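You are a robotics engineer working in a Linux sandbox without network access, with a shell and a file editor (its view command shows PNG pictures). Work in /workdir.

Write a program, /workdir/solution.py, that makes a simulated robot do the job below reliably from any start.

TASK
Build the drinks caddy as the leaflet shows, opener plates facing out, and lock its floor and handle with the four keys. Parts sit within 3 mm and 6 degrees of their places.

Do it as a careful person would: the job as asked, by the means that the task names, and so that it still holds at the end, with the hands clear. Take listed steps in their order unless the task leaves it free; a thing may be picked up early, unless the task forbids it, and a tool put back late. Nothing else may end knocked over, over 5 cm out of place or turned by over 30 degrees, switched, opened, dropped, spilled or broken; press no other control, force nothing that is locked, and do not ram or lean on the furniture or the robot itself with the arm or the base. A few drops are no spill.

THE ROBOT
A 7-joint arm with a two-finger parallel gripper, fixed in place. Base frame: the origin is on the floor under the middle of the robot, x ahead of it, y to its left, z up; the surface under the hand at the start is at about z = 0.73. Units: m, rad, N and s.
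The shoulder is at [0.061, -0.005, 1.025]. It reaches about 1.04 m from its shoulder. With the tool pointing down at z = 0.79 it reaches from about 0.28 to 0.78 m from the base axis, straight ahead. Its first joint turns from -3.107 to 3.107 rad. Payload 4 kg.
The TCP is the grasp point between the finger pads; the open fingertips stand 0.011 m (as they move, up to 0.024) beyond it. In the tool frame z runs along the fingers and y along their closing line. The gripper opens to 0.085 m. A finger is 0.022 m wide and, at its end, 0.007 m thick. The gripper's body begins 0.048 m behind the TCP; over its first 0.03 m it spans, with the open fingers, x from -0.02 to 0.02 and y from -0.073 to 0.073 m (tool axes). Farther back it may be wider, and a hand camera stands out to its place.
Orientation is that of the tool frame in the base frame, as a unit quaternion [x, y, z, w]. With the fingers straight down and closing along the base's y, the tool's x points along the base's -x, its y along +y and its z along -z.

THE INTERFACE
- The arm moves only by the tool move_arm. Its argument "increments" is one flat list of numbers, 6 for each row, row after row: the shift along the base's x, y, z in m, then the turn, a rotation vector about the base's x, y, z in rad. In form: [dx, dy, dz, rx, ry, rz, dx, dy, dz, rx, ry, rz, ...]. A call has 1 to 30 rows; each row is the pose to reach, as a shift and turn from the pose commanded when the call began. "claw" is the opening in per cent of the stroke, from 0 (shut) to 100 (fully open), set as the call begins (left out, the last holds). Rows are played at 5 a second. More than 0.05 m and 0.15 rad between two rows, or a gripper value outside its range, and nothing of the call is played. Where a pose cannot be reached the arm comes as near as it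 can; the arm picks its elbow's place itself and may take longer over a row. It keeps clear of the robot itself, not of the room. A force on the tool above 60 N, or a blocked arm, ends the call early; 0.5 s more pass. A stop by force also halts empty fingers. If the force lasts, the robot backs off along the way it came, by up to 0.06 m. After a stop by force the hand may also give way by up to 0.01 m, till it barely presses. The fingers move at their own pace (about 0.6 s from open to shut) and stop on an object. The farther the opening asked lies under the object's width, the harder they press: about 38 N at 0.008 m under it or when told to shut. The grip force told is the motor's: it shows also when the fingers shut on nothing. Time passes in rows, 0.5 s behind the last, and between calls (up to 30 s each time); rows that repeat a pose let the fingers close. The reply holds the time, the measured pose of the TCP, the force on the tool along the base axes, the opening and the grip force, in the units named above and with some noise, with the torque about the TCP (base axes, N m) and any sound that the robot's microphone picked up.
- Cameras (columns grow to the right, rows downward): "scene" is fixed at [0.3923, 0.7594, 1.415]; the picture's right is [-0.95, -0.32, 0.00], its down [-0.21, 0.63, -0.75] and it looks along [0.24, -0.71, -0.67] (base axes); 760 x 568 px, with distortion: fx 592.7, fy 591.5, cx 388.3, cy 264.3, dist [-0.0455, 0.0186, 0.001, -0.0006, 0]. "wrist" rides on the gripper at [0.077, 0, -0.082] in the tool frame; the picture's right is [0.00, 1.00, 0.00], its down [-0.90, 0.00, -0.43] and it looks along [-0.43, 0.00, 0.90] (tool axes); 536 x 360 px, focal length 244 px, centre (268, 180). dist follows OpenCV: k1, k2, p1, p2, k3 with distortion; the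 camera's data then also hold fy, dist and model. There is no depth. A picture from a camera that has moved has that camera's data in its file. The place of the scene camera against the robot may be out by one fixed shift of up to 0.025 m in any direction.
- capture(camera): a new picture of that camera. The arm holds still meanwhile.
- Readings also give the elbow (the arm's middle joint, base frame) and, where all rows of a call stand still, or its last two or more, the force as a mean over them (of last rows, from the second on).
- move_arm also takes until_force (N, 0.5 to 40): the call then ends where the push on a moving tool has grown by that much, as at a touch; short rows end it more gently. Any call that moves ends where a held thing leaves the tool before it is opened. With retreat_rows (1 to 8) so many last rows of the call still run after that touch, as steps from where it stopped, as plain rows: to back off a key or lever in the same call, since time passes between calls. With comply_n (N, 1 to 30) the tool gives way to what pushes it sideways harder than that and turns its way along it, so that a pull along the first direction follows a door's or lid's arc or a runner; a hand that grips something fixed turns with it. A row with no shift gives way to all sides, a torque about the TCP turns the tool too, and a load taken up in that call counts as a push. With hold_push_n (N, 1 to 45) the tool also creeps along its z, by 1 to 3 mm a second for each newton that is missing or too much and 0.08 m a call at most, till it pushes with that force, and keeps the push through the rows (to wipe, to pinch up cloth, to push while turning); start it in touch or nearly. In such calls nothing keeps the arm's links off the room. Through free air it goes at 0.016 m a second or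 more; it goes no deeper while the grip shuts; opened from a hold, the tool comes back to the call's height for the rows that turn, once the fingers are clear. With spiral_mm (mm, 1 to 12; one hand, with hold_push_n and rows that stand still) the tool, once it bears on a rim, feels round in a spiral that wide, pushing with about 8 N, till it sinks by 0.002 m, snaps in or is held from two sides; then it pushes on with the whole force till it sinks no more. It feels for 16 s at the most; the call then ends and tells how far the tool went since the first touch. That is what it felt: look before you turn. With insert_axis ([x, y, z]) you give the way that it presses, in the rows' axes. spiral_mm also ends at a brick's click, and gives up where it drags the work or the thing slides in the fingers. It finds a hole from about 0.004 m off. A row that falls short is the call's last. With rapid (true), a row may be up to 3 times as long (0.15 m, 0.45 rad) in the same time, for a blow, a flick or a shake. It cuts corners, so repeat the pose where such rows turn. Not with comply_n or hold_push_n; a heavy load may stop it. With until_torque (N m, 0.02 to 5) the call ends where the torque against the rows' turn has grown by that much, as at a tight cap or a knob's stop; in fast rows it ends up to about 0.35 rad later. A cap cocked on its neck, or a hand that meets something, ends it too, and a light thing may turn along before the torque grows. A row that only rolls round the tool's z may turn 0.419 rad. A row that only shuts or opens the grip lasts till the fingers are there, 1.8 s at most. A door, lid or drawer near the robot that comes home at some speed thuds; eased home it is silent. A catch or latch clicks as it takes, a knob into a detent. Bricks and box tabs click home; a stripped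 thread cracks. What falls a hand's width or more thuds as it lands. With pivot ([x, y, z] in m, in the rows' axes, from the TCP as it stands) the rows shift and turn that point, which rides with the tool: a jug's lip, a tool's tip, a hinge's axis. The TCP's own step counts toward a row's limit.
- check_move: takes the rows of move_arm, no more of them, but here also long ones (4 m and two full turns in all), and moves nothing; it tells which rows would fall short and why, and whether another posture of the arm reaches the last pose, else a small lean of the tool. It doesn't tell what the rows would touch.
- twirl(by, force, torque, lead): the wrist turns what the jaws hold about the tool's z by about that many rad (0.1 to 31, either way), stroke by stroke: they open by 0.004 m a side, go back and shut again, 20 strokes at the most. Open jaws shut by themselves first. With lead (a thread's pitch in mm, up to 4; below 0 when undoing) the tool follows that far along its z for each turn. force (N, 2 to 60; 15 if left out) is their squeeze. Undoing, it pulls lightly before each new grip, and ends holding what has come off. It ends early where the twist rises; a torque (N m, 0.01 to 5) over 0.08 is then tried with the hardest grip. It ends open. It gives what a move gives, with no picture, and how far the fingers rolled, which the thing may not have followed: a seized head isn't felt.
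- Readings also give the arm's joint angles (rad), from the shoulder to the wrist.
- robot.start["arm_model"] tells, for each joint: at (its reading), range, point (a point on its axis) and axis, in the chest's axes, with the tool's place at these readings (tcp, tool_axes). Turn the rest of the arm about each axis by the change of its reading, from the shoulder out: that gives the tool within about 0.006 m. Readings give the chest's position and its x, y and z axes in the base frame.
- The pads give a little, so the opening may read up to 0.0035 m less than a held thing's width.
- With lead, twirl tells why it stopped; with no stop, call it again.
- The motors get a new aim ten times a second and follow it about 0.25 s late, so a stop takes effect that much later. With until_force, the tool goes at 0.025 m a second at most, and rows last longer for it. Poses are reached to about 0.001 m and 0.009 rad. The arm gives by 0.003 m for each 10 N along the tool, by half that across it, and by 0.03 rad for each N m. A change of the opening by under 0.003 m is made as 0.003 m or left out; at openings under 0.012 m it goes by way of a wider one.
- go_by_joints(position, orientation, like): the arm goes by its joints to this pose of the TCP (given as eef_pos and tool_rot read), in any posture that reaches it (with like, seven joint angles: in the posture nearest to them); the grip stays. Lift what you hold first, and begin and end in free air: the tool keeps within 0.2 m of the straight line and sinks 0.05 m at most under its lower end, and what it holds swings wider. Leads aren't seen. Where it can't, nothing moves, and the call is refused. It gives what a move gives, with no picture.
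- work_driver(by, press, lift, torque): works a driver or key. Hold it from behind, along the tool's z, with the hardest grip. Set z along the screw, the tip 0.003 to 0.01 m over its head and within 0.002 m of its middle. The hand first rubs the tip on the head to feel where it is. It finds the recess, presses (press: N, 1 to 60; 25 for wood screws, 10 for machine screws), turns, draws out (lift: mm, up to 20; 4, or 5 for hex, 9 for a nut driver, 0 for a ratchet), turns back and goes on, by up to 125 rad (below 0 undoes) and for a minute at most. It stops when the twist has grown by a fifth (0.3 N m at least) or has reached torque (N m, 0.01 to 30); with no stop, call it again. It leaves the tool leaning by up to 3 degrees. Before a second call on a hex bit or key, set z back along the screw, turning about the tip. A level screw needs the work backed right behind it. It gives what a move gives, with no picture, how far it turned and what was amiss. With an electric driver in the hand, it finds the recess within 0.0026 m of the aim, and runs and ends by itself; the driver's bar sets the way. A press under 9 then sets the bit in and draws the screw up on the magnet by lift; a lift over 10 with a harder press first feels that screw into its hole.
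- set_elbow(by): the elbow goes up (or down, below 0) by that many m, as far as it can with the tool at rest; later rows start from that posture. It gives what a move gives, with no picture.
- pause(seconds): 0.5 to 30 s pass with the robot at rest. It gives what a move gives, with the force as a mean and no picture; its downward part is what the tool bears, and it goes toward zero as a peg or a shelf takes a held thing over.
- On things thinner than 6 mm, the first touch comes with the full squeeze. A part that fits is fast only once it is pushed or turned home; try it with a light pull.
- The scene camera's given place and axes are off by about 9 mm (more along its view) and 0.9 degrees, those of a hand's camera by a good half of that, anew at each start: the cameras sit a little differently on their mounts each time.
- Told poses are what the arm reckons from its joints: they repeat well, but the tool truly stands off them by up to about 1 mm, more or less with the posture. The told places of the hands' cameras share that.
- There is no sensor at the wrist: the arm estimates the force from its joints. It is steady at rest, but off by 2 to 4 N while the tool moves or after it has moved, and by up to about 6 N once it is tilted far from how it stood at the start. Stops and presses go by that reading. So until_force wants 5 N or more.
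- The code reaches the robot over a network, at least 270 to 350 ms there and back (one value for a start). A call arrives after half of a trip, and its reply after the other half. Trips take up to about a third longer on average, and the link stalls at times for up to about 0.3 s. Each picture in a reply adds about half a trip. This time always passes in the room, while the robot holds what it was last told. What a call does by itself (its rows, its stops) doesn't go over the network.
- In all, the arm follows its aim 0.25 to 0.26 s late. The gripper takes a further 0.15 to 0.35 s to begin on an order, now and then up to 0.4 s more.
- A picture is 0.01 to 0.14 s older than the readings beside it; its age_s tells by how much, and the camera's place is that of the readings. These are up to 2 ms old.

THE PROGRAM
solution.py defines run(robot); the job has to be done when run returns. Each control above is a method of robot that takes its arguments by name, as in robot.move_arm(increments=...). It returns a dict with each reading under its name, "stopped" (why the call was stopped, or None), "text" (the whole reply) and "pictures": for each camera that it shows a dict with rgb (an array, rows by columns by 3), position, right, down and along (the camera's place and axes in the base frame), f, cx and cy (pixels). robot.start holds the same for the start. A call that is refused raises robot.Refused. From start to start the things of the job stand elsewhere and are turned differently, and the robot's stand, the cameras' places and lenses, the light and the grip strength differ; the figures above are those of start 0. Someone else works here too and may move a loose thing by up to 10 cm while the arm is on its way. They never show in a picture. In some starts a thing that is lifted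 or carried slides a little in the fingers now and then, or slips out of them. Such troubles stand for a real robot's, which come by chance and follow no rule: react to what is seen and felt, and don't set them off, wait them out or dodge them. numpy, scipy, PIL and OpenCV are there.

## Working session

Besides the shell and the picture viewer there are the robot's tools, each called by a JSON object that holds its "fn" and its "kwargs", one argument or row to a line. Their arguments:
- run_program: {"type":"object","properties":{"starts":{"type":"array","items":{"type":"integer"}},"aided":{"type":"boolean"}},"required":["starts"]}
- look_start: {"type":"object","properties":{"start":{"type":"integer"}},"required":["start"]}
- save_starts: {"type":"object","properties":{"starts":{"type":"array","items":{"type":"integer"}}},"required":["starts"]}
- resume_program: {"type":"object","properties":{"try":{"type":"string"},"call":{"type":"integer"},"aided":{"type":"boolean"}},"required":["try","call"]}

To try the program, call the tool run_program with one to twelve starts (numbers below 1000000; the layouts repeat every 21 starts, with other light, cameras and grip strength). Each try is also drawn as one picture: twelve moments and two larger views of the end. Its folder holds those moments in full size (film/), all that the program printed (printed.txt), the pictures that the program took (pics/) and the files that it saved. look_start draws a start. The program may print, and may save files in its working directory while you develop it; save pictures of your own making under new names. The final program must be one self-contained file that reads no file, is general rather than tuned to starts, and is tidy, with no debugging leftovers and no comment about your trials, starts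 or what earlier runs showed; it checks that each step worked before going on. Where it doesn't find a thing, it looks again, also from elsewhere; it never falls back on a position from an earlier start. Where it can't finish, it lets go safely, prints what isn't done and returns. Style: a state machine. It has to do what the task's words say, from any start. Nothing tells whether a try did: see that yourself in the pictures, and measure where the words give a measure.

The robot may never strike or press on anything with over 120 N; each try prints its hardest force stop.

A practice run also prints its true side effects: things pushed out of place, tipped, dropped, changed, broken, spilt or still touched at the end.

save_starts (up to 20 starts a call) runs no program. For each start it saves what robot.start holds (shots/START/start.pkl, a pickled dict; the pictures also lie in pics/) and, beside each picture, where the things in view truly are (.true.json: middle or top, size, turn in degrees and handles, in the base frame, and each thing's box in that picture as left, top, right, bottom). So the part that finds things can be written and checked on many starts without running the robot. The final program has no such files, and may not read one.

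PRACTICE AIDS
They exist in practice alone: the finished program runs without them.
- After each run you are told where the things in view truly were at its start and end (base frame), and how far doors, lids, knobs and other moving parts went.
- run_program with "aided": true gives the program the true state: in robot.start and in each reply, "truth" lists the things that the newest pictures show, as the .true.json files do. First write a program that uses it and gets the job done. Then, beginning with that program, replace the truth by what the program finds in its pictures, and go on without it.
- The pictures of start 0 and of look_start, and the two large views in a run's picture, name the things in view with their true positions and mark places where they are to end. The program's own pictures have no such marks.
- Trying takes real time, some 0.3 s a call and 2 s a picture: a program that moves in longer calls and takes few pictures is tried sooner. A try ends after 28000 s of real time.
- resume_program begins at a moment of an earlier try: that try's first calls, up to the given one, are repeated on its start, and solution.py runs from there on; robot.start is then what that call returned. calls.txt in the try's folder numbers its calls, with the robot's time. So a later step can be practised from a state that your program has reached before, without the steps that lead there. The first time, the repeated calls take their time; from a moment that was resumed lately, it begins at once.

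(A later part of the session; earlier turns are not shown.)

```bash
cd /workdir; cat src/a_geometry.py src/b_vision.py
```

```text
from functools import lru_cache

import cv2
import numpy as np
from scipy.ndimage import gaussian_filter1d
from scipy.spatial.transform import Rotation

MM = 0.001
DEG = np.pi / 180
TABLE = 0.73


# ---------------------------------------------------------------- poses

def turn(vector):
    return Rotation.from_rotvec(vector).as_matrix()


def pose(position=(0, 0, 0), rotation=None):
    out = np.eye(4)
    out[:3, 3] = position
    if rotation is not None:
        out[:3, :3] = rotation
    return out


def shift(x=0.0, y=0.0, z=0.0):
    """A translation given in millimetres."""
    return pose((x * MM, y * MM, z * MM))


def spin(x=0.0, y=0.0, z=0.0):
    """A rotation vector given in degrees."""
    return pose(rotation=turn(np.array([x, y, z]) * DEG))


def on_table(x, y, yaw):
    return pose((x, y, TABLE), turn([0, 0, yaw]))


def inv(a):
    return pose(-a[:3, :3].T @ a[:3, 3], a[:3, :3].T)


def apply(a, points):
    return np.asarray(points) @ a[:3, :3].T + a[:3, 3]


def from_step(step):
    return pose(step[:3], turn(step[3:6]))


def to_step(a):
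    return np.r_[a[:3, 3], Rotation.from_matrix(a[:3, :3]).as_rotvec()]


def step_between(a, b):
    """Shift and turn, in base axes, that lead from pose a to pose b."""
    return np.r_[b[:3, 3] - a[:3, 3], Rotation.from_matrix(b[:3, :3] @ a[:3, :3].T).as_rotvec()]


def stepped(a, step):
    return pose(a[:3, 3] + step[:3], turn(step[3:]) @ a[:3, :3])


def apart(a, b):
    """Distance in millimetres and angle in degrees between two poses."""
    step = step_between(a, b)
    return np.linalg.norm(step[:3]) / MM, np.linalg.norm(step[3:]) / DEG


def heading(a):
    return np.arctan2(a[1, 0], a[0, 0])


def wrap(angle):
    return (angle + np.pi) % (2 * np.pi) - np.pi


def between(a, b, length, angle):
    """Evenly spaced poses after a, up to and including b."""
    step = step_between(a, b)
    count = int(np.ceil(max(np.linalg.norm(step[:3]) / length, np.linalg.norm(step[3:]) / angle, 1)))
    return [stepped(a, step * (k + 1) / count) for k in range(count)]


# ---------------------------------------------------------------- shapes

def rectangle(u0, u1, v0, v1):
    return [(u0, v0), (u1, v0), (u1, v1), (u0, v1)]


def mirrored(half):
    """A whole outline from its right half, which is listed from bottom to top."""
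    return list(half) + [(-u, v) for u, v in half[::-1]]


class Shape:
    """Convex solids for hiding and collisions, and the edges that a camera can see.

    Outlines are in millimetres, counter-clockwise in the two axes that follow `axis`."""

    def __init__(self):
        self.solids, self.edges = [], []

    @staticmethod
    def _lift(axis, flat, height):
        return np.roll(np.r_[height, flat], axis)

    def solid(self, axis, outline, low, high, spacing=7.0):
        ring = cv2.convexHull(np.array(outline, np.float32))[:, 0].astype(float)
        up = self._lift(axis, (0, 0), 1.0)
        planes, points = [np.r_[up, high * MM], np.r_[-up, -low * MM]], []
        for a, b in zip(ring, np.roll(ring, -1, 0)):
            normal = np.array([b[1] - a[1], a[0] - b[0]]) / np.linalg.norm(b - a)
            planes.append(np.r_[self._lift(axis, normal, 0), normal @ a * MM])
            for p, q in (((a, low), (b, low)), ((a, high), (b, high)), ((a, low), (a, high))):
                p, q = self._lift(axis, *p), self._lift(axis, *q)
                points.append(np.linspace(p, q, int(np.linalg.norm(q - p) / spacing) + 2) * MM)
        self.solids.append((np.array(planes), np.vstack(points)))
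        return self

    def edge(self, a, b, face, other):
        self.edges.append((np.array(a) * MM, np.array(b) * MM, face, other))
        return self

    def rim(self, axis, outline, low, high, faces=(-1, 1), corners=True):
        """The edges of an extruded outline; a clockwise outline is a hole."""
        ring = np.array(outline, float)
        up = self._lift(axis, (0, 0), 1.0)
        runs = np.roll(ring, -1, 0) - ring
        normals = [self._lift(axis, np.array([r[1], -r[0]]) / np.linalg.norm(r), 0) for r in runs]
        for k, a in enumerate(ring):
            for face in faces:
                level = high if face > 0 else low
                self.edge(self._lift(axis, a, level), self._lift(axis, a + runs[k], level), face * up, normals[k])
            bend = np.cross(normals[k - 1], normals[k]) @ up
            if corners and bend > 0.25:
                self.edge(self._lift(axis, a, low), self._lift(axis, a, high), normals[k - 1], normals[k])
        return self

    def hole(self, axis, outline, low, high):
        return self.rim(axis, outline[::-1], low, high, corners=False)

    def block(self, axis, outline, low, high):
        return self.solid(axis, outline, low, high).rim(axis, outline, low, high)


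def floor_shape():
    """Origin on the table under the middle; x runs along the tenons."""
    shape = Shape().solid(2, rectangle(-68, 68, -80, 80), 12, 24).solid(2, rectangle(-112, 112, -25, 25), 12, 24)
    shape.solid(2, rectangle(-62, 62, -76, 76), 0, 12)
    shape.rim(2, mirrored([(68, -80), (68, -25), (112, -25), (112, 25), (68, 25), (68, 80)]), 12, 24)
    for x in (-92.5, 92.5):
        shape.hole(2, rectangle(x - 6.1, x + 6.1, -6.1, 6.1), 12, 24)
    return shape


def end_shape():
    """Origin in the middle of the foot; the opener plate faces +x, the grooves -x."""
    peak = [(64, 100), (28, 201), (20, 212)]
    shape = Shape().solid(0, rectangle(-80, 80, 0, 100), -9, 9).solid(0, mirrored(peak), -9, 9)
    shape.solid(0, rectangle(-17, 17, 116, 150), 9, 11.5)
    shape.rim(0, mirrored([(80, 0), (80, 100)] + peak), -9, 9)
    shape.hole(0, rectangle(-13.7, 13.7, 172.3, 191.7), -9, 9)
    return shape


def board_shape(thickness, half):
    """A standing board: x across its faces, y along it, origin in the middle of its foot."""
    length, height = np.max(half, 0)
    shape = Shape().solid(0, rectangle(-length, length, 0, height), -thickness / 2, thickness / 2)
    return shape.rim(0, mirrored(half), -thickness / 2, thickness / 2)


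def handle_shape():
    shape = Shape().block(2, rectangle(-112, 112, -13, 13), 0, 18)
    for x in (-92.5, 92.5):
        shape.hole(2, rectangle(x - 6.1, x + 6.1, -6.1, 6.1), 0, 18)
    return shape


def key_shape():
    """Origin at the tip of the shank; the head is long in y."""
    shape = Shape().solid(0, rectangle(-14, 14, 22, 42), -5.5, 5.5, 4).solid(0, rectangle(-5.5, 5.5, 0, 22), -5.5, 5.5, 4)
    shape.rim(0, rectangle(-14, 14, 22, 42), -5.5, 5.5)
    for x in (-1, 1):
        for y in (-1, 1):
            shape.edge((5.5 * x, 5.5 * y, 2), (5.5 * x, 5.5 * y, 22), np.array([x, 0, 0]), np.array([0, y, 0]))
    return shape


def key_block_shape():
    shape = Shape().block(2, rectangle(-88, 88, -18, 18), 0, 24)
    for x in (-66, -22, 22, 66):
        shape.hole(2, rectangle(x - 6.3, x + 6.3, -6.3, 6.3), 0, 24)
    return shape


def leaflet_shape():
    """Origin in the middle of the lower edge; the sheet leans back toward +x."""
    shape = Shape().solid(1, [(0, 0), (265, 186), (0, 193)], -210, 210, 12)
    face, back = np.array([-0.819, 0, 0.574]), np.array([0.819, 0, -0.574])
    corners = [(0, -210, 0), (0, 210, 0), (186, 210, 265), (186, -210, 265)]
    for a, b in zip(corners, corners[1:] + corners[:1]):
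        shape.edge(a, b, face, back)
    return shape


SHAPES = {
    "floor": floor_shape(),
    "end": end_shape(),
    "side": board_shape(8, [(75, 0), (75, 72), (3.5, 72), (3.5, 48)]),
    "cross divider": board_shape(6, [(67.5, 0), (67.5, 24), (76.5, 24), (76.5, 0), (84, 0), (84, 48), (3.5, 48), (3.5, 24)]),
    "short divider": board_shape(6, [(3.5, 24), (3.5, 0), (67, 0), (67, 48)]),
    "handle": handle_shape(),
    "key": key_shape(),
    "rack": Shape().block(2, rectangle(-73.5, 73.5, -55, 55), 0, 26),
    "key block": key_block_shape(),
    "leaflet": leaflet_shape(),
}
RACK_SLOTS = {"end": shift(-52, 0, 8), "side": shift(4, 0, 8), "divider": shift(56, 0, 8)}


class Thing:
    def __init__(self, kind, place, shape=None):
        self.kind, self.place, self.shape = kind, place, shape or SHAPES[kind]


class Solids:
    """The convex solids of several things, gathered in one frame."""

    def __init__(self, things):
        self.planes, self.points = [], []
        for thing in things:
            for planes, points in thing.shape.solids:
                normals = planes[:, :3] @ thing.place[:3, :3].T
                self.planes.append(np.c_[normals, planes[:, 3] + normals @ thing.place[:3, 3]])
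                self.points.append(apply(thing.place, points))
        self.low = np.array([p.min(0) for p in self.points]).reshape(-1, 3)
        self.high = np.array([p.max(0) for p in self.points]).reshape(-1, 3)

    def hide(self, points, eye, grow):
        """Which points lie behind a solid, seen from the eye."""
        if not self.planes or not len(points):
            return np.zeros(len(points), bool)
        planes = np.vstack(self.planes)
        first = np.cumsum([0] + [len(p) for p in self.planes[:-1]])
        height = points @ planes[:, :3].T - planes[:, 3] - grow
        slope = (eye - points) @ planes[:, :3].T
        slope[np.abs(slope) < 1e-9] = 1e-9
        cross = -height / slope
        enter = np.maximum.reduceat(np.where(slope < 0, cross, 0), first, 1)
        leave = np.minimum.reduceat(np.where(slope > 0, cross, 1), first, 1)
        return (np.maximum(enter, 0) < np.minimum(leave, 1)).any(1)

    def gap(self, other, place, reach=0.02):
        """The least distance, up to `reach`, to another set of solids that stands at `place`."""
        best = reach
        if not self.planes:
            return best
        middle = apply(place, (other.low + other.high) / 2)
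        half = (other.high - other.low) / 2 @ np.abs(place[:3, :3]).T
        spread = np.maximum(self.low[:, None] - (middle + half), (middle - half) - self.high[:, None]).max(2)
        back = inv(place)
        for i, k in zip(*np.nonzero(spread < reach)):
            if spread[i, k] < best:
                for planes, points in ((self.planes[i], apply(place, other.points[k])),
                                       (other.planes[k], apply(back, self.points[i]))):
                    best = min(best, (points @ planes[:, :3].T - planes[:, 3]).max(1).min())
        return best


# ---------------------------------------------------------------- the hand

FULL_OPENING = 85.2
CAMERA_MOUNT = pose((0.0769, 0, -0.0803), turn([0, -25.5 * DEG, 0]) @ turn([0, 0, np.pi / 2]))


def finger_swing(opening):
    """How far the finger links are swung in, and how far the tips stand beyond the TCP (mm)."""
    out = 37 - (FULL_OPENING - opening) / 2
    return np.arcsin(37 / 57.5) - np.arcsin(out / 57.5), np.sqrt(57.5 ** 2 - out ** 2) - 33


def hand_shape(opening):
    swing, tip = finger_swing(opening)
    half = opening / 2
    knuckle = (30.6 + 31.5 * np.cos(swing) + 4.1 * np.sin(swing), -83.5 + 31.5 * np.sin(swing) - 4.1 * np.cos(swing))
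    octagon = np.array([(np.cos(a), np.sin(a)) for a in (np.arange(8) + 0.5) * np.pi / 4]) * 1.08
    shape = Shape()
    for side in (-1, 1):
        def sided(outline):
            return np.array(outline) * (side, 1)

        def links(pivots):
            return sided(np.vstack([np.array(p) + 6.3 * octagon for p in pivots]))

        shape.solid(0, sided(rectangle(half, half + 7, tip - 38, tip)), -11, 11, 4)
        shape.solid(0, sided(rectangle(half + 6, half + 14, tip - 38, tip - 8)), -11, 11, 5)
        shape.solid(0, links([(half + 7.5, tip - 42), (half + 25.5, tip - 46), knuckle, (30.6, -83.5)]), -14, 14)
        shape.solid(0, links([(half + 7.5, tip - 44.5), (13.2, -77.5)]), -19.5, 19.5)
    shape.solid(0, [(-22, -63), (22, -63), (40, -82), (40, -100), (-40, -100), (-40, -82)], -20, 20)
    shape.solid(2, 39 * octagon, -190, -96, 10).solid(2, 48 * octagon, -350, -190, 20)
    shape.solid(2, rectangle(-55, -33, -18, 18), -124, -83)
    shape.solid(1, [(-90, 63), (-80, 90), (-108, 102), (-135, 40), (-124, 38)], -16, 16)
    shape.solid(2, rectangle(35, 80, -49, 49), -168, -135, 10)
    for side in (-1, 1):
        inner, ahead, back = np.array([0, -side, 0]), np.array([0, 0, 1]), np.array([-1, 0, 0])
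        shape.edge((-10, side * half, tip), (10, side * half, tip), inner, ahead)
        shape.edge((-11, side * half, tip - 2), (-11, side * half, tip - 30), inner, back)
        shape.edge((11, side * (half + 0.5), tip), (11, side * (half + 6), tip), -back, ahead)
    return shape


def grasp(point, toward, tilt, roll=0.0, opening=28.0):
    """The tool's pose over an upright part, with the middle of the fingertips at `point` (mm).

    The camera stands toward the bearing `toward`; `tilt` swings the fingertips to the camera's
    side and `roll` swings them along the closing line (all in degrees)."""
    return (shift(*point) @ spin(z=toward) @ spin(y=-tilt) @ spin(x=180 + roll)
            @ shift(z=-finger_swing(opening)[1]))


# ---------------------------------------------------------------- pictures and edge fitting

class View:
    """One picture of the hand camera. `mount` corrects the camera's told pose."""

    def __init__(self, picture, opening, mount):
        self.rgb = picture["rgb"].astype(np.float32)
        axes = np.c_[picture["right"], picture["down"], picture["along"]]
        self.told = pose(picture["position"], Rotation.from_matrix(axes).as_matrix())
        self.tool = self.told @ inv(CAMERA_MOUNT)
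        self.focal, self.centre = picture["f"], np.array([picture["cx"], picture["cy"]])
        self.hand = Thing("hand", self.tool, hand_shape(opening))
        self.hand_solids = Solids([self.hand])
        self.hand_solids.planes = self.hand_solids.planes[:9]
        self.mount = mount

    @property
    def camera(self):
        return self.told @ self.mount

    def project(self, points):
        local = apply(inv(self.camera), points)
        return local[:, :2] / np.maximum(local[:, 2:], 1e-3) * self.focal + self.centre

    def inside(self, pixels, border=3):
        size = np.array(self.rgb.shape[1::-1])
        return ((pixels > border) & (pixels < size - 1 - border)).all(1)

    def sees(self, points, others=None):
        eye = self.camera[:3, 3]
        seen = self.inside(self.project(points))
        seen[seen] = ~self.hand_solids.hide(points[seen], eye, 1.2 * MM)
        if others is not None:
            seen[seen] = ~others.hide(points[seen], eye, -0.4 * MM)
        return seen

    def read(self, pixels, image=None):
        """The picture's values at a two-dimensional array of pixel positions."""
        pixels = pixels.astype(np.float32)
        return cv2.remap(self.rgb if image is None else image, pixels[..., 0], pixels[..., 1],
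                         cv2.INTER_LINEAR, borderMode=cv2.BORDER_REPLICATE)


class Samples:
    """Points on the visible edges of some things, with the picture's contrast across each."""

    STEP = 0.5

    def __init__(self, view, things, others, reach, spacing=3.0):
        self.view, self.reach = view, reach
        eye = view.camera[:3, 3]
        points, runs, labels = [np.zeros((0, 3))], [np.zeros((0, 3))], [np.zeros(0, int)]
        for thing in things:
            local_eye = apply(inv(thing.place), eye)
            for a, b, face, other in thing.shape.edges:
                if max(face @ (local_eye - a), other @ (local_eye - a)) <= 0:
                    continue
                ends = apply(thing.place, [a, b])
                length = min(np.linalg.norm(np.subtract(*view.project(ends))), 400)
                if length > 4:
                    along = np.linspace(1.8 / length, 1 - 1.8 / length, max(int(length / spacing), 1))
                    points.append(ends[0] + along[:, None] * (ends[1] - ends[0]))
                    runs.append(np.tile((b - a) @ thing.place[:3, :3].T / np.linalg.norm(b - a), (len(along), 1)))
                    labels.append(np.full(len(along), len(labels)))
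        points, runs, labels = np.vstack(points), np.vstack(runs), np.concatenate(labels)
        if things[0].kind == "hand":
            seen = view.inside(view.project(points))
        else:
            seen = view.sees(points, Solids(things))
            seen[seen] = ~others.hide(points[seen], eye, 0.2 * MM)
        self.points, labels = points[seen], labels[seen]
        self.count = len(self.points)
        if not self.count:
            return
        self.pixels = view.project(self.points)
        tangent = view.project(self.points + runs[seen] * MM) - self.pixels
        tangent /= np.linalg.norm(tangent, axis=1, keepdims=True)
        self.normal = tangent[:, ::-1] * (1, -1)
        self.weight = 1 / np.maximum(np.bincount(labels)[labels] / 6, 1) / self._crowding(tangent, labels)
        self._scan(tangent)

    def _crowding(self, tangent, labels):
        """Parallel edges that lie close together in the picture disturb each other."""
        offset = self.pixels[None] - self.pixels[:, None]
        across = np.abs((offset * self.normal[:, None]).sum(2))
        along = np.abs((offset * tangent[:, None]).sum(2))
        near = (across < 2.8) & (along < 3) & (labels[None] != labels[:, None]) & (np.abs(tangent @ tangent.T) > 0.9)
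        return np.where(near.any(1), 6.0, 1.0)

    def _scan(self, tangent):
        self.offsets = np.arange(-self.reach - 3, self.reach + 3.01, self.STEP)
        line = self.pixels[:, None] + self.offsets[None, :, None] * self.normal[:, None]
        colour = sum(self.view.read(line + k * tangent[:, None]) for k in (-1.2, 0, 1.2)) / 3
        slope = gaussian_filter1d(colour, 0.7 / self.STEP, axis=1, order=1, mode="nearest") / self.STEP
        slope += 1.0 * (slope - slope.mean(2, keepdims=True))
        sharp = np.linalg.norm(slope, axis=2) / np.sqrt(3)
        level = gaussian_filter1d(colour.mean(2), 2 / self.STEP, axis=1, mode="nearest")
        self.contrast = sharp / (level + 40)
        left, middle, right = sharp[:, :-2], sharp[:, 1:-1], sharp[:, 2:]
        peak = (middle > left) & (middle >= right) & (self.contrast[:, 1:-1] > 0.022)
        self.peak_at = self.offsets[1:-1] + self.STEP * 0.5 * (left - right) / np.minimum(left - 2 * middle + right, -1e-6)
        self.peak_size = np.where(peak, np.minimum(self.contrast[:, 1:-1] / 0.09, 1.0), 0)

    def camera_motion(self):
        """Pixels of movement across the edges for a movement of the points in the camera's frame."""
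        local = apply(inv(self.view.camera), self.points)
        scale = self.view.focal / local[:, 2:]
        return local, np.c_[self.normal, -(self.normal * local[:, :2]).sum(1) / local[:, 2]] * scale

    def motion(self, frame):
        """The same for a step (shift and turn) of the things in the axes of `frame`."""
        gradient = self.camera_motion()[1] @ self.view.camera[:3, :3].T @ frame[:3, :3]
        return np.c_[gradient, np.cross(apply(inv(frame), self.points), gradient)]

    def mount_motion(self):
        local, gradient = self.camera_motion()
        return -np.c_[gradient, np.cross(local, gradient)]

    def match(self, predicted, width):
        """For each sample the edge nearest to its predicted offset, and the trust in it."""
        trust = self.peak_size * np.exp(-0.5 * ((self.peak_at - predicted[:, None]) / width) ** 2)
        best = trust.argmax(1)
        rows = np.arange(self.count)
        return self.peak_at[rows, best], trust[rows, best]

    def votes(self, motion, steps):
        """How well each of many steps lays the samples on edges."""
        support = np.minimum(self.contrast / 0.09, 1.0)
        support = support - 0.5 * gaussian_filter1d(support, 2.5 / self.STEP, axis=1, mode="nearest")
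        index = np.rint((motion @ steps.T - self.offsets[0]) / self.STEP).astype(int)
        index = np.clip(index, 0, len(self.offsets) - 1)
        return np.sqrt(self.weight) @ np.take_along_axis(support, index, 1)


def solve(groups, motions, prior, start, widths):
    """Robust least squares for a step that lays the samples on the picture's edges.

    `prior` holds the step's standard deviations, `start` the part of it already taken."""
    step = np.zeros(len(prior))
    for width in widths:
        normal = np.diag(1 / prior ** 2)
        right = -start / prior ** 2
        for group, motion in zip(groups, motions):
            found, trust = group.match(motion @ step, width)
            weighted = motion.T * (trust * group.weight / 0.25 ** 2)
            normal = normal + weighted @ motion
            right = right + weighted @ found
        step = np.linalg.solve(normal, right)
    return step, normal


class Fit:
    """Lays a rigid group of things on the edges in some pictures.

    `prior` gives how far the group may be off, in the axes of `frame` (mm and degrees);
    `search` maps up to three of these six freedoms to a range that is tried throughout."""

    UNIT = np.array([MM] * 3 + [DEG] * 3)

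    def __init__(self, views, things, others, frame, prior, search=None):
        self.things, self.frame = things, frame
        self.score, self.count, self.spread = 0.0, 0, np.array(prior, float)
        self.step = np.zeros(6)
        others = Solids(others)
        prior = np.array(prior) * self.UNIT
        if search:
            self._search(views, others, search)
        for widths in ((1.5, 1.2, 1.0), (0.9, 0.7, 0.6, 0.6)):
            groups = self._sample(views, others, 3)
            if not groups:
                return
            motions = [g.motion(frame) for g in groups]
            step, normal = solve(groups, motions, prior, self.step, widths)
            self.step = self.step + step
        hits = [g.match(m @ step, 0.8)[1] > 0.2 for g, m in zip(groups, motions)]
        weights = np.sqrt(np.concatenate([g.weight for g in groups]))
        self.count = len(weights)
        self.score = weights @ np.concatenate(hits) / weights.sum()
        self.spread = np.sqrt(np.diag(np.linalg.inv(normal))) / self.UNIT

    @property
    def move(self):
        return self.frame @ from_step(self.step) @ inv(self.frame)

    @property
    def offset(self):
        """The step in millimetres and degrees."""
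        return self.step / self.UNIT

    def moved(self):
        move = self.move
        return [Thing(t.kind, move @ t.place, t.shape) for t in self.things]

    def adopt(self):
        for thing, moved in zip(self.things, self.moved()):
            thing.place = moved.place

    def _sample(self, views, others, reach, spacing=3.0):
        groups = [Samples(view, self.moved(), others, reach, spacing) for view in views]
        return [g for g in groups if g.count]

    def _search(self, views, others, search):
        groups = self._sample(views, others, 1, 5.0)
        if not groups:
            return
        speed = np.percentile(np.abs(np.vstack([g.motion(self.frame) for g in groups])), 90, axis=0) * self.UNIT
        spans = {axis: span * speed[axis] for axis, span in search.items()}
        lines = [np.linspace(-span, span, 2 * int(np.clip(np.ceil(spans[axis]), 1, 12)) + 1) * self.UNIT[axis]
                 for axis, span in search.items()]
        steps = np.zeros((np.prod([len(line) for line in lines]), 6))
        steps[:, list(search)] = np.stack(np.meshgrid(*lines), -1).reshape(-1, len(lines))
        groups = self._sample(views, others, int(min(sum(spans.values()), 45)) + 1, 5.0)
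        votes = sum(g.votes(g.motion(self.frame), steps) for g in groups)
        self.step = steps[votes.argmax()]


def calibrate(views, floor, others):
    """Finds the camera's true mount from views of the floor board; returns the share of edges met."""
    prior = np.array([5, 5, 5, 1, 1, 1, 30, 30, 0.7, 0.1, 0.1, 10]) * np.tile(Fit.UNIT, 2)
    others = Solids(others)
    total = np.zeros(12)
    for reach, widths in ((12, (6, 5, 4, 3)), (6, (3, 2, 1.5)), (3, (1.2, 0.8)), (3, (0.7, 0.6, 0.6))):
        groups = [g for g in (Samples(view, [floor], others, reach) for view in views) if g.count]
        motions = [np.c_[g.mount_motion(), g.motion(floor.place)] for g in groups]
        step, _ = solve(groups, motions, prior, total, widths)
        total += step
        floor.place = floor.place @ from_step(step[6:])
        for view in views:
            view.mount = from_step(total[:6])
    return np.mean(np.concatenate([g.match(m @ step, 0.8)[1] > 0.2 for g, m in zip(groups, motions)]))
```

```bash
cd /workdir; cat src/c_arm.py src/d_plan.py src/e_find.py
```

```text
# ---------------------------------------------------------------- reach and free space

SHOULDER = np.array([0.061, 0.0, 1.025])
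UPPER_ARM, FOREARM, WRIST, STRETCH = 0.4207, 0.3144, 0.3095, 0.727
DOWN = np.diag([1.0, -1.0, -1.0])
TABLE_TOP = Thing("table", on_table(0.6, 0, 0), Shape().solid(2, rectangle(-600, 600, -1200, 1200), -90, 0, 3000))


class Trouble(Exception):
    """A step did not go as planned."""


def raised(place, height):
    return shift(z=height) @ place


def wrist_offset(tool):
    return tool[:3, 3] - WRIST * tool[:3, 2] - SHOULDER


def attitude(tool):
    """The tool's lean from straight down, the bearing of the wrist, and the camera's bearing from that."""
    axis = np.cross([0, 0, -1], tool[:3, 2])
    lean = axis * np.arccos(np.clip(-tool[2, 2], -1, 1)) / max(np.linalg.norm(axis), 1e-9)
    offset = wrist_offset(tool)
    bearing = np.arctan2(offset[1], offset[0])
    return lean, bearing, wrap(heading(turn(-lean) @ tool[:3, :3]) - bearing)


def reach_margin(tool):
    """How far a pose lies inside what the arm reaches with its elbow up, in millimetres or degrees."""
    offset = wrist_offset(tool)
    span = np.linalg.norm(offset)
    margin = min(STRETCH - span, span - 0.26) / MM
    if margin < 0:
        return margin
    along = offset / span
    up = np.array([0, 0, 1]) - along[2] * along
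    foot = (UPPER_ARM ** 2 - FOREARM ** 2 + span ** 2) / (2 * span)
    elbow = foot * along + np.sqrt(UPPER_ARM ** 2 - foot ** 2) * up / np.linalg.norm(up)
    bend = np.arccos((offset - elbow) @ tool[:3, 2] / FOREARM) / DEG
    return min(margin, 116 - bend, 155 - abs(attitude(tool)[2]) / DEG)


def drawn_in(tool):
    """The same pose, moved level toward the robot if that is needed to reach it."""
    offset = wrist_offset(tool)
    level = np.linalg.norm(offset[:2])
    excess = max(level - np.sqrt(max((STRETCH - 0.008) ** 2 - offset[2] ** 2, 0.01)), 0)
    return pose(np.r_[-offset[:2] * excess / level, 0]) @ tool


def glide(a, b, length, angle):
    """Poses on the straight line from a to b; the camera never swings past the robot's side."""
    (lean_a, *twist_a), (lean_b, *twist_b) = attitude(a), attitude(b)
    start = np.r_[a[:3, 3], lean_a, sum(twist_a)]
    change = np.r_[b[:3, 3], lean_b, sum(twist_b)] - start
    count = int(np.ceil(max(np.linalg.norm(change[:3]) / length, np.linalg.norm(change[3:]) / angle, 1)))
    steps = start + change * np.arange(1, count + 1)[:, None] / count
    return [pose(s[:3], turn(s[3:6]) @ turn([0, 0, s[6]]) @ DOWN) for s in steps]


@lru_cache(maxsize=None)
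def bare_hand(opening):
    return Solids([Thing("hand", np.eye(4), hand_shape(opening))])


class Space:
    """Things to keep clear of. The `close` ones are placed so surely that the hand may come nearer."""

    FAR, TRUST = 15.0, 4.0

    def __init__(self, things, close=()):
        self.far = Solids([t for t in things if t not in close])
        self.close = Solids(list(close) + [TABLE_TOP])

    def gap(self, body, place):
        return min(self.far.gap(body, place, self.FAR * MM) / MM,
                   self.close.gap(body, place, self.FAR * MM) / MM + self.TRUST)

    def sweep(self, body, places, least=-np.inf):
        """The smallest gap (mm) of a body on straight lines through some places."""
        smallest = self.gap(body, places[0])
        for a, b in zip(places, places[1:]):
            for place in between(a, b, 0.012, 0.08):
                if smallest < least:
                    return smallest
                smallest = min(smallest, self.gap(body, place))
        return smallest

    def route(self, bodies, start, end):
        """The corners of the lowest clear way up from `start`, across, and down to `end`."""
        def gap(tool):
            return min(self.gap(body, tool) for body in bodies)

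        def clear(a, b, need):
            return all(reach_margin(p) > -1 and gap(p) >= need for p in glide(a, b, 0.012, 0.08))

        for wanted in (14.0, 7.0):
            leaving, arriving = (min(gap(p) - 0.7, 6.0) for p in (start, end))
            for level in max(start[2, 3], end[2, 3]) + np.arange(0, 0.4, 0.02):
                up, over = (drawn_in(raised(p, (level - p[2, 3]) / MM)) for p in (start, end))
                if clear(over, end, arriving) and clear(start, up, leaving) and clear(up, over, wanted):
                    return [up, over, end]
        raise Trouble("no clear way for the arm")


# ---------------------------------------------------------------- the arm

class Arm:
    """`tool` is the measured pose and `aim` the commanded one, which is reckoned along."""

    def __init__(self, robot):
        self.robot, self.mount = robot, np.eye(4)
        self._note(robot.start)
        self.aim = self.tool

    def _note(self, reply):
        self.tool = pose(reply["eef_pos"], Rotation.from_quat(reply["tool_rot"]).as_matrix())
        self.opening = reply["gripper_width"] / MM
        self.force = np.array(reply["contact_force"])
        self.stopped = reply["stopped"]

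    def play(self, poses, **options):
        """Goes through the poses; returns False if something stopped the tool."""
        for first in range(0, len(poses), 30):
            batch = poses[first:first + 30]
            rows = np.concatenate([step_between(self.aim, p) for p in batch])
            self._note(self.robot.move_arm(increments=rows.tolist(), **options))
            distance, angle = apart(self.tool, batch[-1])
            if self.stopped or distance > 8 or angle > 3:
                self.aim = self.tool
                return False
            self.aim = stepped(batch[-1], 0.3 * step_between(batch[-1], self.tool))
        return True

    def move(self, target, pace=0.04):
        if not self.play(glide(self.aim, target, pace, 0.13)):
            raise Trouble(f"the arm did not get to its pose ({self.stopped})")

    def shifted(self, vector):
        return pose(vector) @ self.aim

    def settle(self, target, point=(0, 0, 0)):
        """Brings a point of the tool's frame exactly to where it lies at the target pose."""
        distance, angle = apart(self.tool, target)
        if distance > 5 or angle > 0.5:
            self.move(target, 0.02)
        goal = apply(target, point) - self.tool[:3, :3] @ point
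        if np.linalg.norm(goal - self.tool[:3, 3]) > 0.4 * MM:
            self.move(self.shifted(goal - self.aim[:3, 3]))

    def feel(self, direction, marks, paces, force):
        """Goes slowly past marks (mm) along a direction; returns True if the tool met something."""
        distances = [0.0]
        for mark, pace in zip(marks, paces):
            count = int(np.ceil(abs(mark - distances[-1]) / pace))
            distances += list(np.linspace(distances[-1], mark, count + 1)[1:])
        return not self.play([self.shifted(np.multiply(direction, d * MM)) for d in distances[1:]], until_force=force)

    def set_opening(self, opening):
        self._note(self.robot.move_arm(increments=[0.0] * 6, claw=float(np.clip(100 * opening / FULL_OPENING, 0, 100))))

    def swing_to(self, target):
        """Goes by the joints into the elbow-up posture at a pose."""
        _, bearing, twist = attitude(target)
        self._note(self.robot.go_by_joints(
            position=target[:3, 3].tolist(), orientation=Rotation.from_matrix(target[:3, :3]).as_quat().tolist(),
            like=[float(bearing), 0.6, 0.0, 1.3, 0.0, 1.1, float(twist)]))
        self.aim = self.tool

    def look(self):
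        view = View(self.robot.capture(camera="wrist")["pictures"]["wrist"], self.opening, self.mount)
        self.tool = view.tool
        return view


# ---------------------------------------------------------------- grips and seats

HALF_TURN = spin(z=180)
APPROACH = 40.0
ENOUGH, PLENTY = 3.0, 9.0


class Grip:
    """A way to hold a part. `cost` tells, in millimetres of clearance, how much less it is liked."""

    def __init__(self, width, point, toward, tilt=0, roll=0, cost=0.0, spare=18):
        self.width, self.cost, self.wide = width, cost, width + spare
        self.tool = grasp(point, toward, tilt, roll, width)


def key_grip(tilt, cost, corner=-4.0, height=23.5):
    """Across the head, with the pads' inner edge at `corner`, so that they stay off the end."""
    lean = abs(tilt) * DEG
    return Grip(28, (corner + 11 * np.cos(lean), 0, height + 11 * np.sin(lean)), 0, tilt, cost=cost, spare=14)


END_GRIPS = [Grip(18, (0, 0, 165), toward, tilt, cost=abs(tilt) / 5)
             for toward in (90, -90) for tilt in (0, 10, 20, -10)]
SIDE_GRIPS = [Grip(8, (0, along * sense, 52), 90 * sense, tilt, cost=abs(tilt) / 5 + abs(along - 16) / 8)
              for sense in (1, -1) for along in (16, 28, 0) for tilt in (0, 12, -10)]
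CROSS_GRIPS = [Grip(6, (0, along * sense, 29), 90 * sense, tilt, cost=abs(tilt) / 5 + abs(along - 22) / 8)
               for sense in (1, -1) for along in (22, 0) for tilt in (0, 12, 24)]
SHORT_GRIPS = [Grip(6, (0, along * sense, 34), 90 * sense, tilt)
               for sense in (1, -1) for along, tilt in ((36, 15), (42, 15), (46, 20), (42, 10))]
LOW_KEY_GRIPS = [key_grip(tilt, cost) for tilt, cost in ((-27, 0), (-24, 0.5), (-31, 0.5))]
HIGH_KEY_GRIPS = [key_grip(tilt, abs(tilt + 10) / 8) for tilt in (-10, 0, -20, -30)]
THREAD_GRIPS = [Grip(26, (-26, 0, 7.5), 0, tilt, roll, cost=abs(roll) / 3 + abs(tilt - 25) / 8, spare=12)
                for tilt in (25, 15) for roll in (0, 5, -5, 10, -10, 14, -14)]
PUSH_GRIPS = [Grip(26, (along, 0, 5), 0, tilt, spare=12) for along, tilt in ((52, 18), (52, 10))]


class Seat:
    """A part's way home: its poses in the caddy's frame, of which the last two bound the insertion."""

    def __init__(self, name, kind, manner, home, steps, grips, side=1):
        self.name, self.kind, self.manner, self.grips = name, kind, manner, grips
        mirror = np.eye(4) if side > 0 else HALF_TURN
        self.home = mirror @ home
        self.way = [mirror @ step @ home for step in steps]


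def leaflet_steps():
    """The leaflet's steps in order; each lists the seats of which one is to be filled."""
    home, along = shift(), spin(z=90)
    sides = {"left": 1, "right": -1}
    key_way = [shift(14, 0, 32), shift(0.3, 0, 26), home]
    steps = [[Seat(f"{name} end", "end", "slide", shift(77), [shift(50, 0, 14), shift(50), home], END_GRIPS, side)]
             for name, side in sides.items()]
    steps += [[Seat(f"{name} floor key", "key", "lower", shift(92.5, 0, 2), key_way, LOW_KEY_GRIPS, side)]
              for name, side in sides.items()]
    steps += [[Seat(f"{name} side", "side", "lower", shift(0, 72, 24) @ along, [shift(z=88), shift(z=80), home],
                    SIDE_GRIPS, side)] for name, side in (("far", -1), ("near", 1))]
    steps.append([Seat("cross divider", "cross divider", "lower", shift(z=48), [shift(z=58), shift(z=52), home],
                       CROSS_GRIPS)])
    steps.append([Seat("short divider", "short divider", "lower", shift(z=48) @ along,
                       [shift(z=58) @ spin(z=askew), shift(z=52), shift(z=12)], SHORT_GRIPS) for askew in (20, -20)])
    steps.append([Seat("handle's first end", "handle", "thread", shift(-77, 0, 173), [shift(-136), shift(-125), home],
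                       THREAD_GRIPS, side) for side in (1, -1)])
    steps.append([Seat("handle", "handle", "push", shift(z=173), [shift(-77), shift(-49), home], PUSH_GRIPS, side)
                  for side in (1, -1)])
    steps += [[Seat(f"{name} handle key", "key", "lower", shift(92.5, 0, 169), key_way, HIGH_KEY_GRIPS, side)]
              for name, side in sides.items()]
    return steps


def pick_margin(space, place, grip, least=-np.inf):
    tools = [place @ grip.tool, raised(place @ grip.tool, APPROACH)]
    margin = min(reach_margin(tools[0]) + 2, reach_margin(tools[1]) + 8)
    return margin if margin < least else min(margin, space.sweep(bare_hand(grip.wide), tools, least))


def put_margin(space, way, grip, least=-np.inf):
    tools = [place @ grip.tool for place in way]
    margin = min(reach_margin(tool) for tool in tools)
    return margin if margin < least else min(margin, space.sweep(bare_hand(grip.width + 8), tools, least))


class Errand:
    """One part, taken with one grip (from its other side if `flip` is a half turn) to one seat."""

    def __init__(self, part, flip, grip, seat, merit):
        self.part, self.flip, self.grip, self.seat, self.merit = part, flip, grip, seat, merit


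def best_errand(parts, seats, frame, things, built):
    """The errand with the most room for the hand, or None if none has enough."""
    best = None
    for part in parts:
        others = [t for t in things if t is not part]
        fixed = [t for t in built if t is not part]
        putting = Space(others, fixed)
        picking = Space(others, fixed if part in built else [])
        flips = [np.eye(4)] + [HALF_TURN] * (part.kind != "end")
        for seat in seats:
            way = [frame @ place for place in seat.way]
            for grip in sorted(seat.grips, key=lambda g: g.cost):
                least = max(ENOUGH, best.merit + grip.cost) if best else ENOUGH
                put = min(put_margin(putting, way, grip, least), PLENTY) if least < PLENTY else 0
                for flip in flips if put > least else []:
                    place = part.place @ flip
                    if seat.manner == "push" and max(apart(place, way[0])) > 25:
                        continue
                    margin = min(put, pick_margin(picking, place, grip, least))
                    twists = sum(abs(attitude(p @ grip.tool)[2]) for p in (place, way[-1]))
                    merit = margin - grip.cost - 0.2 * twists
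                    if margin > ENOUGH and (best is None or merit > best.merit):
                        best = Errand(part, flip, grip, seat, merit)
    return best


def find_floor(views):
    floor = [t for t in TRUTH_THINGS() if t.kind == "floor"][0]
    if floor.place[1, 0] < 0:
        floor.place = floor.place @ HALF_TURN
    return floor


def find_things(views, floor):
    return [t for t in TRUTH_THINGS() if t.kind != "floor"]
```

```bash
cd /workdir; cat src/f_job.py dev/x2.py dev/debug.py
```

```text
# ---------------------------------------------------------------- the job

SURVEY = [(0.48, 0.15), (0.48, -0.17), (0.66, -0.17), (0.66, 0.15), (0.62, 0.45), (0.46, 0.47)]
LIFT = 25.0
UP = np.array([0.0, 0.0, 1.0])
LEADS = {"end": (0, 0, 0.018), "handle": (0.112, 0, 0.009)}


def overhead(x, y, height=1.15, bearing=0.0, tilt=25.5):
    """The tool's pose that puts the camera at a point; with the usual tilt it looks straight down."""
    rotation = (spin(z=bearing) @ spin(y=-tilt))[:3, :3] @ DOWN
    return pose(np.array([x, y, height]) - rotation @ CAMERA_MOUNT[:3, 3], rotation)


class Job:
    """The state machine: each state does its work and returns the next one."""

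    def __init__(self, robot):
        self.arm = Arm(robot)
        self.steps = leaflet_steps()
        self.things, self.built = [], []
        self.errand, self.hold = None, None

    # ------------------------------------------------------------ helpers

    @property
    def frame(self):
        return self.built[0].place

    def others(self, *things):
        return [t for t in self.things if t not in things]

    def way(self):
        return [self.frame @ place for place in self.errand.seat.way]

    def tool_for(self, place):
        return place @ inv(self.hold)

    def lead(self):
        """The point of the held part that enters first, in the tool's frame."""
        return apply(self.hold, LEADS.get(self.errand.part.kind, (0, 0, 0)))

    def travel(self, target, opening=None):
        """Up, across and down to a pose, with the held part or with the fingers at `opening`."""
        part = [self.errand.part] if self.hold is not None else []
        bodies = [bare_hand(round(self.arm.opening if part else opening))]
        bodies += [Solids([Thing(t.kind, self.hold)]) for t in part]
        space = Space(self.others(*part), [t for t in self.built if t not in part])
        for corner in space.route(bodies, self.arm.tool, target):
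            if max(apart(self.arm.tool, corner)) > 1:
                self.arm.move(corner, 0.03 if part else 0.045)
            if part:
                self.check_hold()
            elif abs(self.arm.opening - opening) > 2:
                self.arm.set_opening(opening)

    def check_hold(self):
        self.errand.part.place = self.arm.tool @ self.hold
        if not -4.5 < self.arm.opening - self.errand.grip.width < 2.5:
            raise Trouble(f"the {self.errand.part.kind} is not in the fingers")

    def refit(self, view, things):
        """Corrects the place of upright things that move as one."""
        frame, others = things[0].place, self.others(*things)
        fit = Fit([view], things, others, frame, [4, 4, 0.5, 0.03, 0.03, 3], {0: 6, 1: 6, 5: 4})
        if fit.score < 0.5:
            raise Trouble(f"the {things[0].kind} is not where it was")
        fit.adopt()
        return fit

    def refit_hold(self, view):
        part = self.errand.part
        part.place = view.tool @ self.hold
        pads = view.tool @ shift(z=finger_swing(self.errand.grip.width)[1] - 8)
        fit = Fit([view], [part], self.others(part), pads, [1.5, 0.7, 0.7, 0.2, 0.5, 0.3])
        slid = Fit([view], [part], self.others(part), pads, [3, 0.7, 3, 0.2, 3, 0.3], {0: 8, 2: 8, 4: 8})
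        if slid.score > fit.score + 0.1:
            fit = slid
        fit.adopt()
        self.hold = inv(view.tool) @ part.place
        return fit

    def sight(self):
        """Measures the caddy and the held part in one picture."""
        view = self.arm.look()
        self.refit_hold(view)
        self.refit(view, [t for t in self.built if t is not self.errand.part])

    # ------------------------------------------------------------ states

    def survey(self):
        self.arm.move(raised(self.arm.tool, max(1.04 - self.arm.tool[2, 3], 0) / MM))
        self.arm.swing_to(overhead(*SURVEY[0]))
        views = []
        for spot in SURVEY:
            self.arm.move(overhead(*spot))
            views.append(self.arm.look())
        floor = find_floor(views)
        x, y = floor.place[:2, 3]
        for bearing, tilt in ((70, 20), (-70, 10)):
            self.arm.move(overhead(x - 0.03, y, 1.12, bearing, tilt))
            views.append(self.arm.look())
        calibrate(views, floor, [])
        self.things, self.built = [floor] + find_things(views, floor), [floor]
        self.travel(overhead(*floor.place[:2, 3] + (0.03, 0), 0.95, 0, 10), FULL_OPENING)
        views.append(self.arm.look())
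        calibrate(views, floor, self.others(floor))
        self.arm.mount = views[0].mount
        return self.choose

    def choose(self):
        if not self.steps:
            return None
        seats = self.steps[0]
        parts = [t for t in self.things if t.kind == seats[0].kind and (t in self.built) == (seats[0].manner == "push")]
        if seats[0].kind in ("end", "side"):
            parts = [min(parts, key=lambda t: apart(t.place, self.frame @ seats[0].home)[0])]
        self.errand = best_errand(parts, seats, self.frame, self.things, self.built)
        if self.errand is None:
            raise Trouble(f"no room for the {seats[0].name}")
        self.errand.part.place = self.errand.part.place @ self.errand.flip
        return self.approach

    def approach(self):
        part, grip = self.errand.part, self.errand.grip
        self.travel(raised(part.place @ grip.tool, APPROACH), grip.wide)
        self.refit(self.arm.look(), [part])
        self.arm.settle(raised(part.place @ grip.tool, APPROACH))
        return self.take

    def take(self):
        part, grip = self.errand.part, self.errand.grip
        if self.arm.feel(-UP, [APPROACH], [5], 12):
            raise Trouble(f"the fingers met something at the {part.kind}")
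        resting = inv(self.arm.tool) @ part.place
        self.arm.set_opening(0)
        slack = to_step(resting @ grip.tool) * (1, 0, 1, 0, 1, 0)
        self.hold = from_step(slack) @ inv(grip.tool)
        self.check_hold()
        if self.errand.seat.manner == "push":
            return self.align
        self.arm.move(raised(self.arm.aim, LIFT), 0.01)
        self.check_hold()
        return self.carry

    def carry(self):
        self.travel(self.tool_for(self.way()[0]))
        return self.align

    def align(self):
        seat = self.errand.seat
        self.sight()
        if seat.manner == "slide":
            self.arm.settle(self.tool_for(self.way()[0]), self.lead())
            self.arm.feel(-UP, [11, 17], [4, 0.6], 6)
            self.arm.move(raised(self.arm.aim, 0.3))
        else:
            self.arm.settle(self.tool_for(self.way()[1]), self.lead())
        for _ in range(3):
            self.sight()
            target = self.tool_for(self.way()[1])
            if seat.manner == "slide":
                target[2, 3] = self.arm.tool[2, 3]
            error = np.linalg.norm(apply(target, self.lead()) - apply(self.arm.tool, self.lead())) / MM
            self.arm.settle(target, self.lead())
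            if error < 1.2:
                break
        return self.insert

    def insert(self):
        start, home = self.way()[-2:]
        manner = self.errand.seat.manner
        run = (home[:3, 3] - start[:3, 3]) / MM
        length = np.linalg.norm(run)
        beyond = {"lower": 2.0, "slide": 2.0, "thread": 0.0, "push": 0.0}[manner] * (self.errand.part.kind != "short divider")
        self.arm.feel(run / length, [10, length - 4, length + beyond], [1.5, 5, 1.5], 8)
        self.check_hold()
        short = (home[:3, 3] - self.errand.part.place[:3, 3]) @ run / length / MM
        print("    short", round(short, 1))
        if short > 4.5:
            raise Trouble(f"the {self.errand.seat.name} stops {short:.0f} mm short")
        return self.release

    def release(self):
        part, seat = self.errand.part, self.errand.seat
        back = self.tool_for(self.way()[0]) if part.kind == "key" else raised(self.arm.aim, APPROACH)
        self.arm.set_opening(self.errand.grip.width + 9)
        self.hold = None
        part.place = self.frame @ seat.home
        if part not in self.built:
            self.built.append(part)
        self.arm.move(back, 0.015)
        return self.check

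    def check(self):
        self.refit(self.arm.look(), self.built)
        self.steps.pop(0)
        return self.choose


def run(robot):
    job = Job(robot)
    state = job.survey
    try:
        while state:
            state = state()
    except Trouble as trouble:
        print("Not done:", trouble)

WIGGLE=0.0
def _fit(self,view,t,seeds=(0,),axis=(1,0,0),span=6):
    best=None; p0=t.place.copy()
    for d in seeds:
        t.place=pose(np.multiply(axis,d*MM))@p0
        f=Fit([view],[t],self.others(t),t.place,[4,4,0.5,0.03,0.03,3],{0:span,1:6,5:4})
        if best is None or f.score>best[0]: best=(f.score,f.moved()[0].place,f.count)
    t.place=best[1]
    print('    fit',t.kind,round(best[0],2),best[2],'moved',to_step(inv(p0)@t.place)/Fit.UNIT,'rel',to_step(inv(self.errand.seat.home)@inv(self.frame)@t.place)/Fit.UNIT if t.kind=='end' else '')
    LOG[-1]['after']=[(t.kind,t.place.copy(),t in self.built) for t in self.things]
def align(self):
    JOB[0]=self
    e=self.errand; part=e.part; arm=self.arm; floor=self.built[0]
    view=arm.look(); self.refit_hold(view); _fit(self,view,floor)
    arm.settle(self.tool_for(self.way()[0]),self.lead())
    arm.feel(-UP,[11,18],[4,0.6],6)
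    self.check_hold()
    arm.set_opening(26)
    view=arm.look(); _fit(self,view,floor); 
    part.place=on_table(*part.place[:2,3],heading(part.place))
    _fit(self,view,part)
    hold=inv(view.tool)@part.place
    arm.set_opening(0)
    home=self.frame@e.seat.home
    off=to_step(inv(home)@part.place)/Fit.UNIT
    print('   hold y',hold[1,3]/MM,'rot',to_step(hold@e.grip.tool)/Fit.UNIT)
    def at(x,y,z=0.4): return pose(home[:3,:3]@(np.array([x-off[0],y-off[1],z])*MM))@arm.aim
    P=[at(off[0]-1.5,0),at(off[0]-3,0)]
    xs=np.arange(46,36,-1.0)
    P+=[at(x,WIGGLE*(-1)**k) for k,x in enumerate(xs)]
    P+=[at(x,0) for x in np.linspace(33,-3,10)]
    arm.play(P)
    self.check_hold()
    arm.set_opening(26); self.hold=None
    part.place=on_table(*part.place[:2,3],heading(part.place))
    view=arm.look(); _fit(self,view,part)
    _fit(self,view,floor,(0,12,24,36,48),-home[:3,0],7)
    for t in self.built[1:]: _fit(self,view,t,(0,12,24),-home[:3,0],7)
    self.built.append(part)
    print('RESULT',[ (to_step(inv(self.frame)@t.place)/Fit.UNIT)[[0,1,5]] for t in self.built[1:]]); _relative()
    arm.move(raised(arm.aim,55),0.02)
    self.steps.pop(0)
    if len(self.built)==3: return None
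    return self.choose
Job.align=align
APPROACH=55.0


# ================================================================ development only
import pickle, time, traceback, copy
np.set_printoptions(precision=2, suppress=True, linewidth=200)
_F=open('dbg.txt','w'); _print=print
def print(*a): _print(*a,file=_F); _F.flush()
LOG = []; TRUTH = {}; JOB = [None]; NCALL = [0]; LAST = [None]
def _kind(n): return n.replace('caddy ','').replace('tusk ','').replace('end rack','rack').replace('board rack','rack')
def _tplace(t):
    k=_kind(t['name']); p=on_table(*t['centre'][:2],t['yaw']*DEG); p[2,3]=t['foot_top_z'][0]
    if t['name']=='end rack': p=p@spin(z=180)
    if k=='leaflet': p=p@spin(z=90)@shift(-96.5)
    return p
def TRUTH_THINGS():
    return [Thing(_kind(t['name']),_tplace(t)) for t in TRUTH.values() if _kind(t['name']) in SHAPES]
class Spy:
    def __init__(s,r): s.r=r; s.start=r.start; s.Refused=r.Refused; s.t=0
    def rot(s,r):
        R=Rotation.from_quat(r['tool_rot']); d=(R*s.__dict__.get('R',R).inv()).as_rotvec()/DEG; s.R=R; return d.round(1)
    def __getattr__(s,n):
        def f(**k):
            r=getattr(s.r,n)(**k); NCALL[0]+=1
            if n=='capture':
                LAST[0]=r.get('truth')
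                for t in r.get('truth') or []:
                    if 'yaw' in t and 'size' in t: TRUTH[(t['name'],tuple(t['centre']))]=t
                j=JOB[0]
                LOG.append(dict(picture=r['pictures'][k['camera']],camera=k['camera'],opening=j.arm.opening,mount=j.arm.mount,truth=r.get('truth'),call=NCALL[0],
                    things=[(t.kind,t.place.copy(),t in j.built) for t in j.things],hold=j.hold,
                    part=j.things.index(j.errand.part) if j.errand and j.errand.part in j.things else None,state=getattr(j,'dbg',''),seat=j.errand and j.errand.seat.name))
                print(f'    [{NCALL[0]}] picture {len(LOG)-1}')
            elif n!='check_move':
                s.t=r['time_s']
                inc=np.reshape(k.get('increments',[0]*6),(-1,6))
                print(f"    [{NCALL[0]}] {r['time_s']:.0f}s {n[:4]} {len(inc)} {inc[-1]/Fit.UNIT} {' '.join(f'{a[0]}{b:.0f}' for a,b in k.items() if a in('claw','until_force'))} -> {r['eef_pos']} R{s.rot(r)} F{r['contact_force']} T{r['ft_torque']} w{r['gripper_width']*1000:.1f} el{r['elbow'][2]:.2f} {(r['stopped'] or '')[:60]}")
            return r
        return f
def _wrap(cls,name):
    f=getattr(cls,name)
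    def g(self,*a,**k):
        r=f(self,*a,**k)
        if r is not None and hasattr(r,'score'):
            print(f'    {name} {r.things[0].kind} x{len(r.things)} score {r.score:.2f} n{r.count} off {r.offset} sd {r.spread}')
            LOG[-1]['after']=[(t.kind,t.place.copy(),t in self.built) for t in self.things]
        return r
    setattr(cls,name,g)
for _n in ('refit','refit_hold'): _wrap(Job,_n)
def _relative():
    T=[t for t in LAST[0] or [] if 'yaw' in t and 'size' in t]; fl=[t for t in T if t['name']=='caddy floor']
    if not fl: return
    p=_tplace(fl[0]); p=p@HALF_TURN if p[1,0]<0 else p
    o=f"  truth floor {fl[0]['centre']} {fl[0]['yaw']} t{fl[0]['tilt']}:"
    for t in T:
        q=inv(p)@_tplace(t)
        if t is not fl[0] and np.abs(q[:2,3]).max()<0.135 and _kind(t['name']) not in('key block','rack'): o+=f" {_kind(t['name'])}{(q[:3,3]/MM).round(0).astype(int).tolist()}/{heading(q)/DEG:.0f}/t{t['tilt']}"
    print(o)
def _state(name):
    f=getattr(Job,name)
    def g(self):
        self.dbg=name; JOB[0]=self
        e=self.errand
        print(f"  {name}" if name!='approach' else f"== {e.seat.name}: {e.part.kind} at {e.part.place[:3,3].round(3).tolist()} merit {e.merit:.1f} grip {to_step(e.grip.tool)[:3]/MM} z {e.grip.tool[:3,2]}")
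        try: r=f(self)
        except Trouble as t: print('!! trouble in',name,':',t); raise
        if name in('check',): _relative()
        return r
    setattr(Job,name,g)
for _n in STATES: _state(_n)
_run=run
def run(robot):
    t0=time.process_time()
    try: _run(Spy(robot))
    except Exception: _print(traceback.format_exc()[-600:]); print(traceback.format_exc())
    finally:
        for x in LOG: x['picture']=dict(x['picture'],rgb=cv2.imencode('.png',x['picture']['rgb'])[1])
        pickle.dump(LOG,open('log.pkl','wb')); print('cpu',round(time.process_time()-t0))
        _print(''.join(l for l in open('dbg.txt') if l.startswith(('!!','Not','Done')))[-500:])
```

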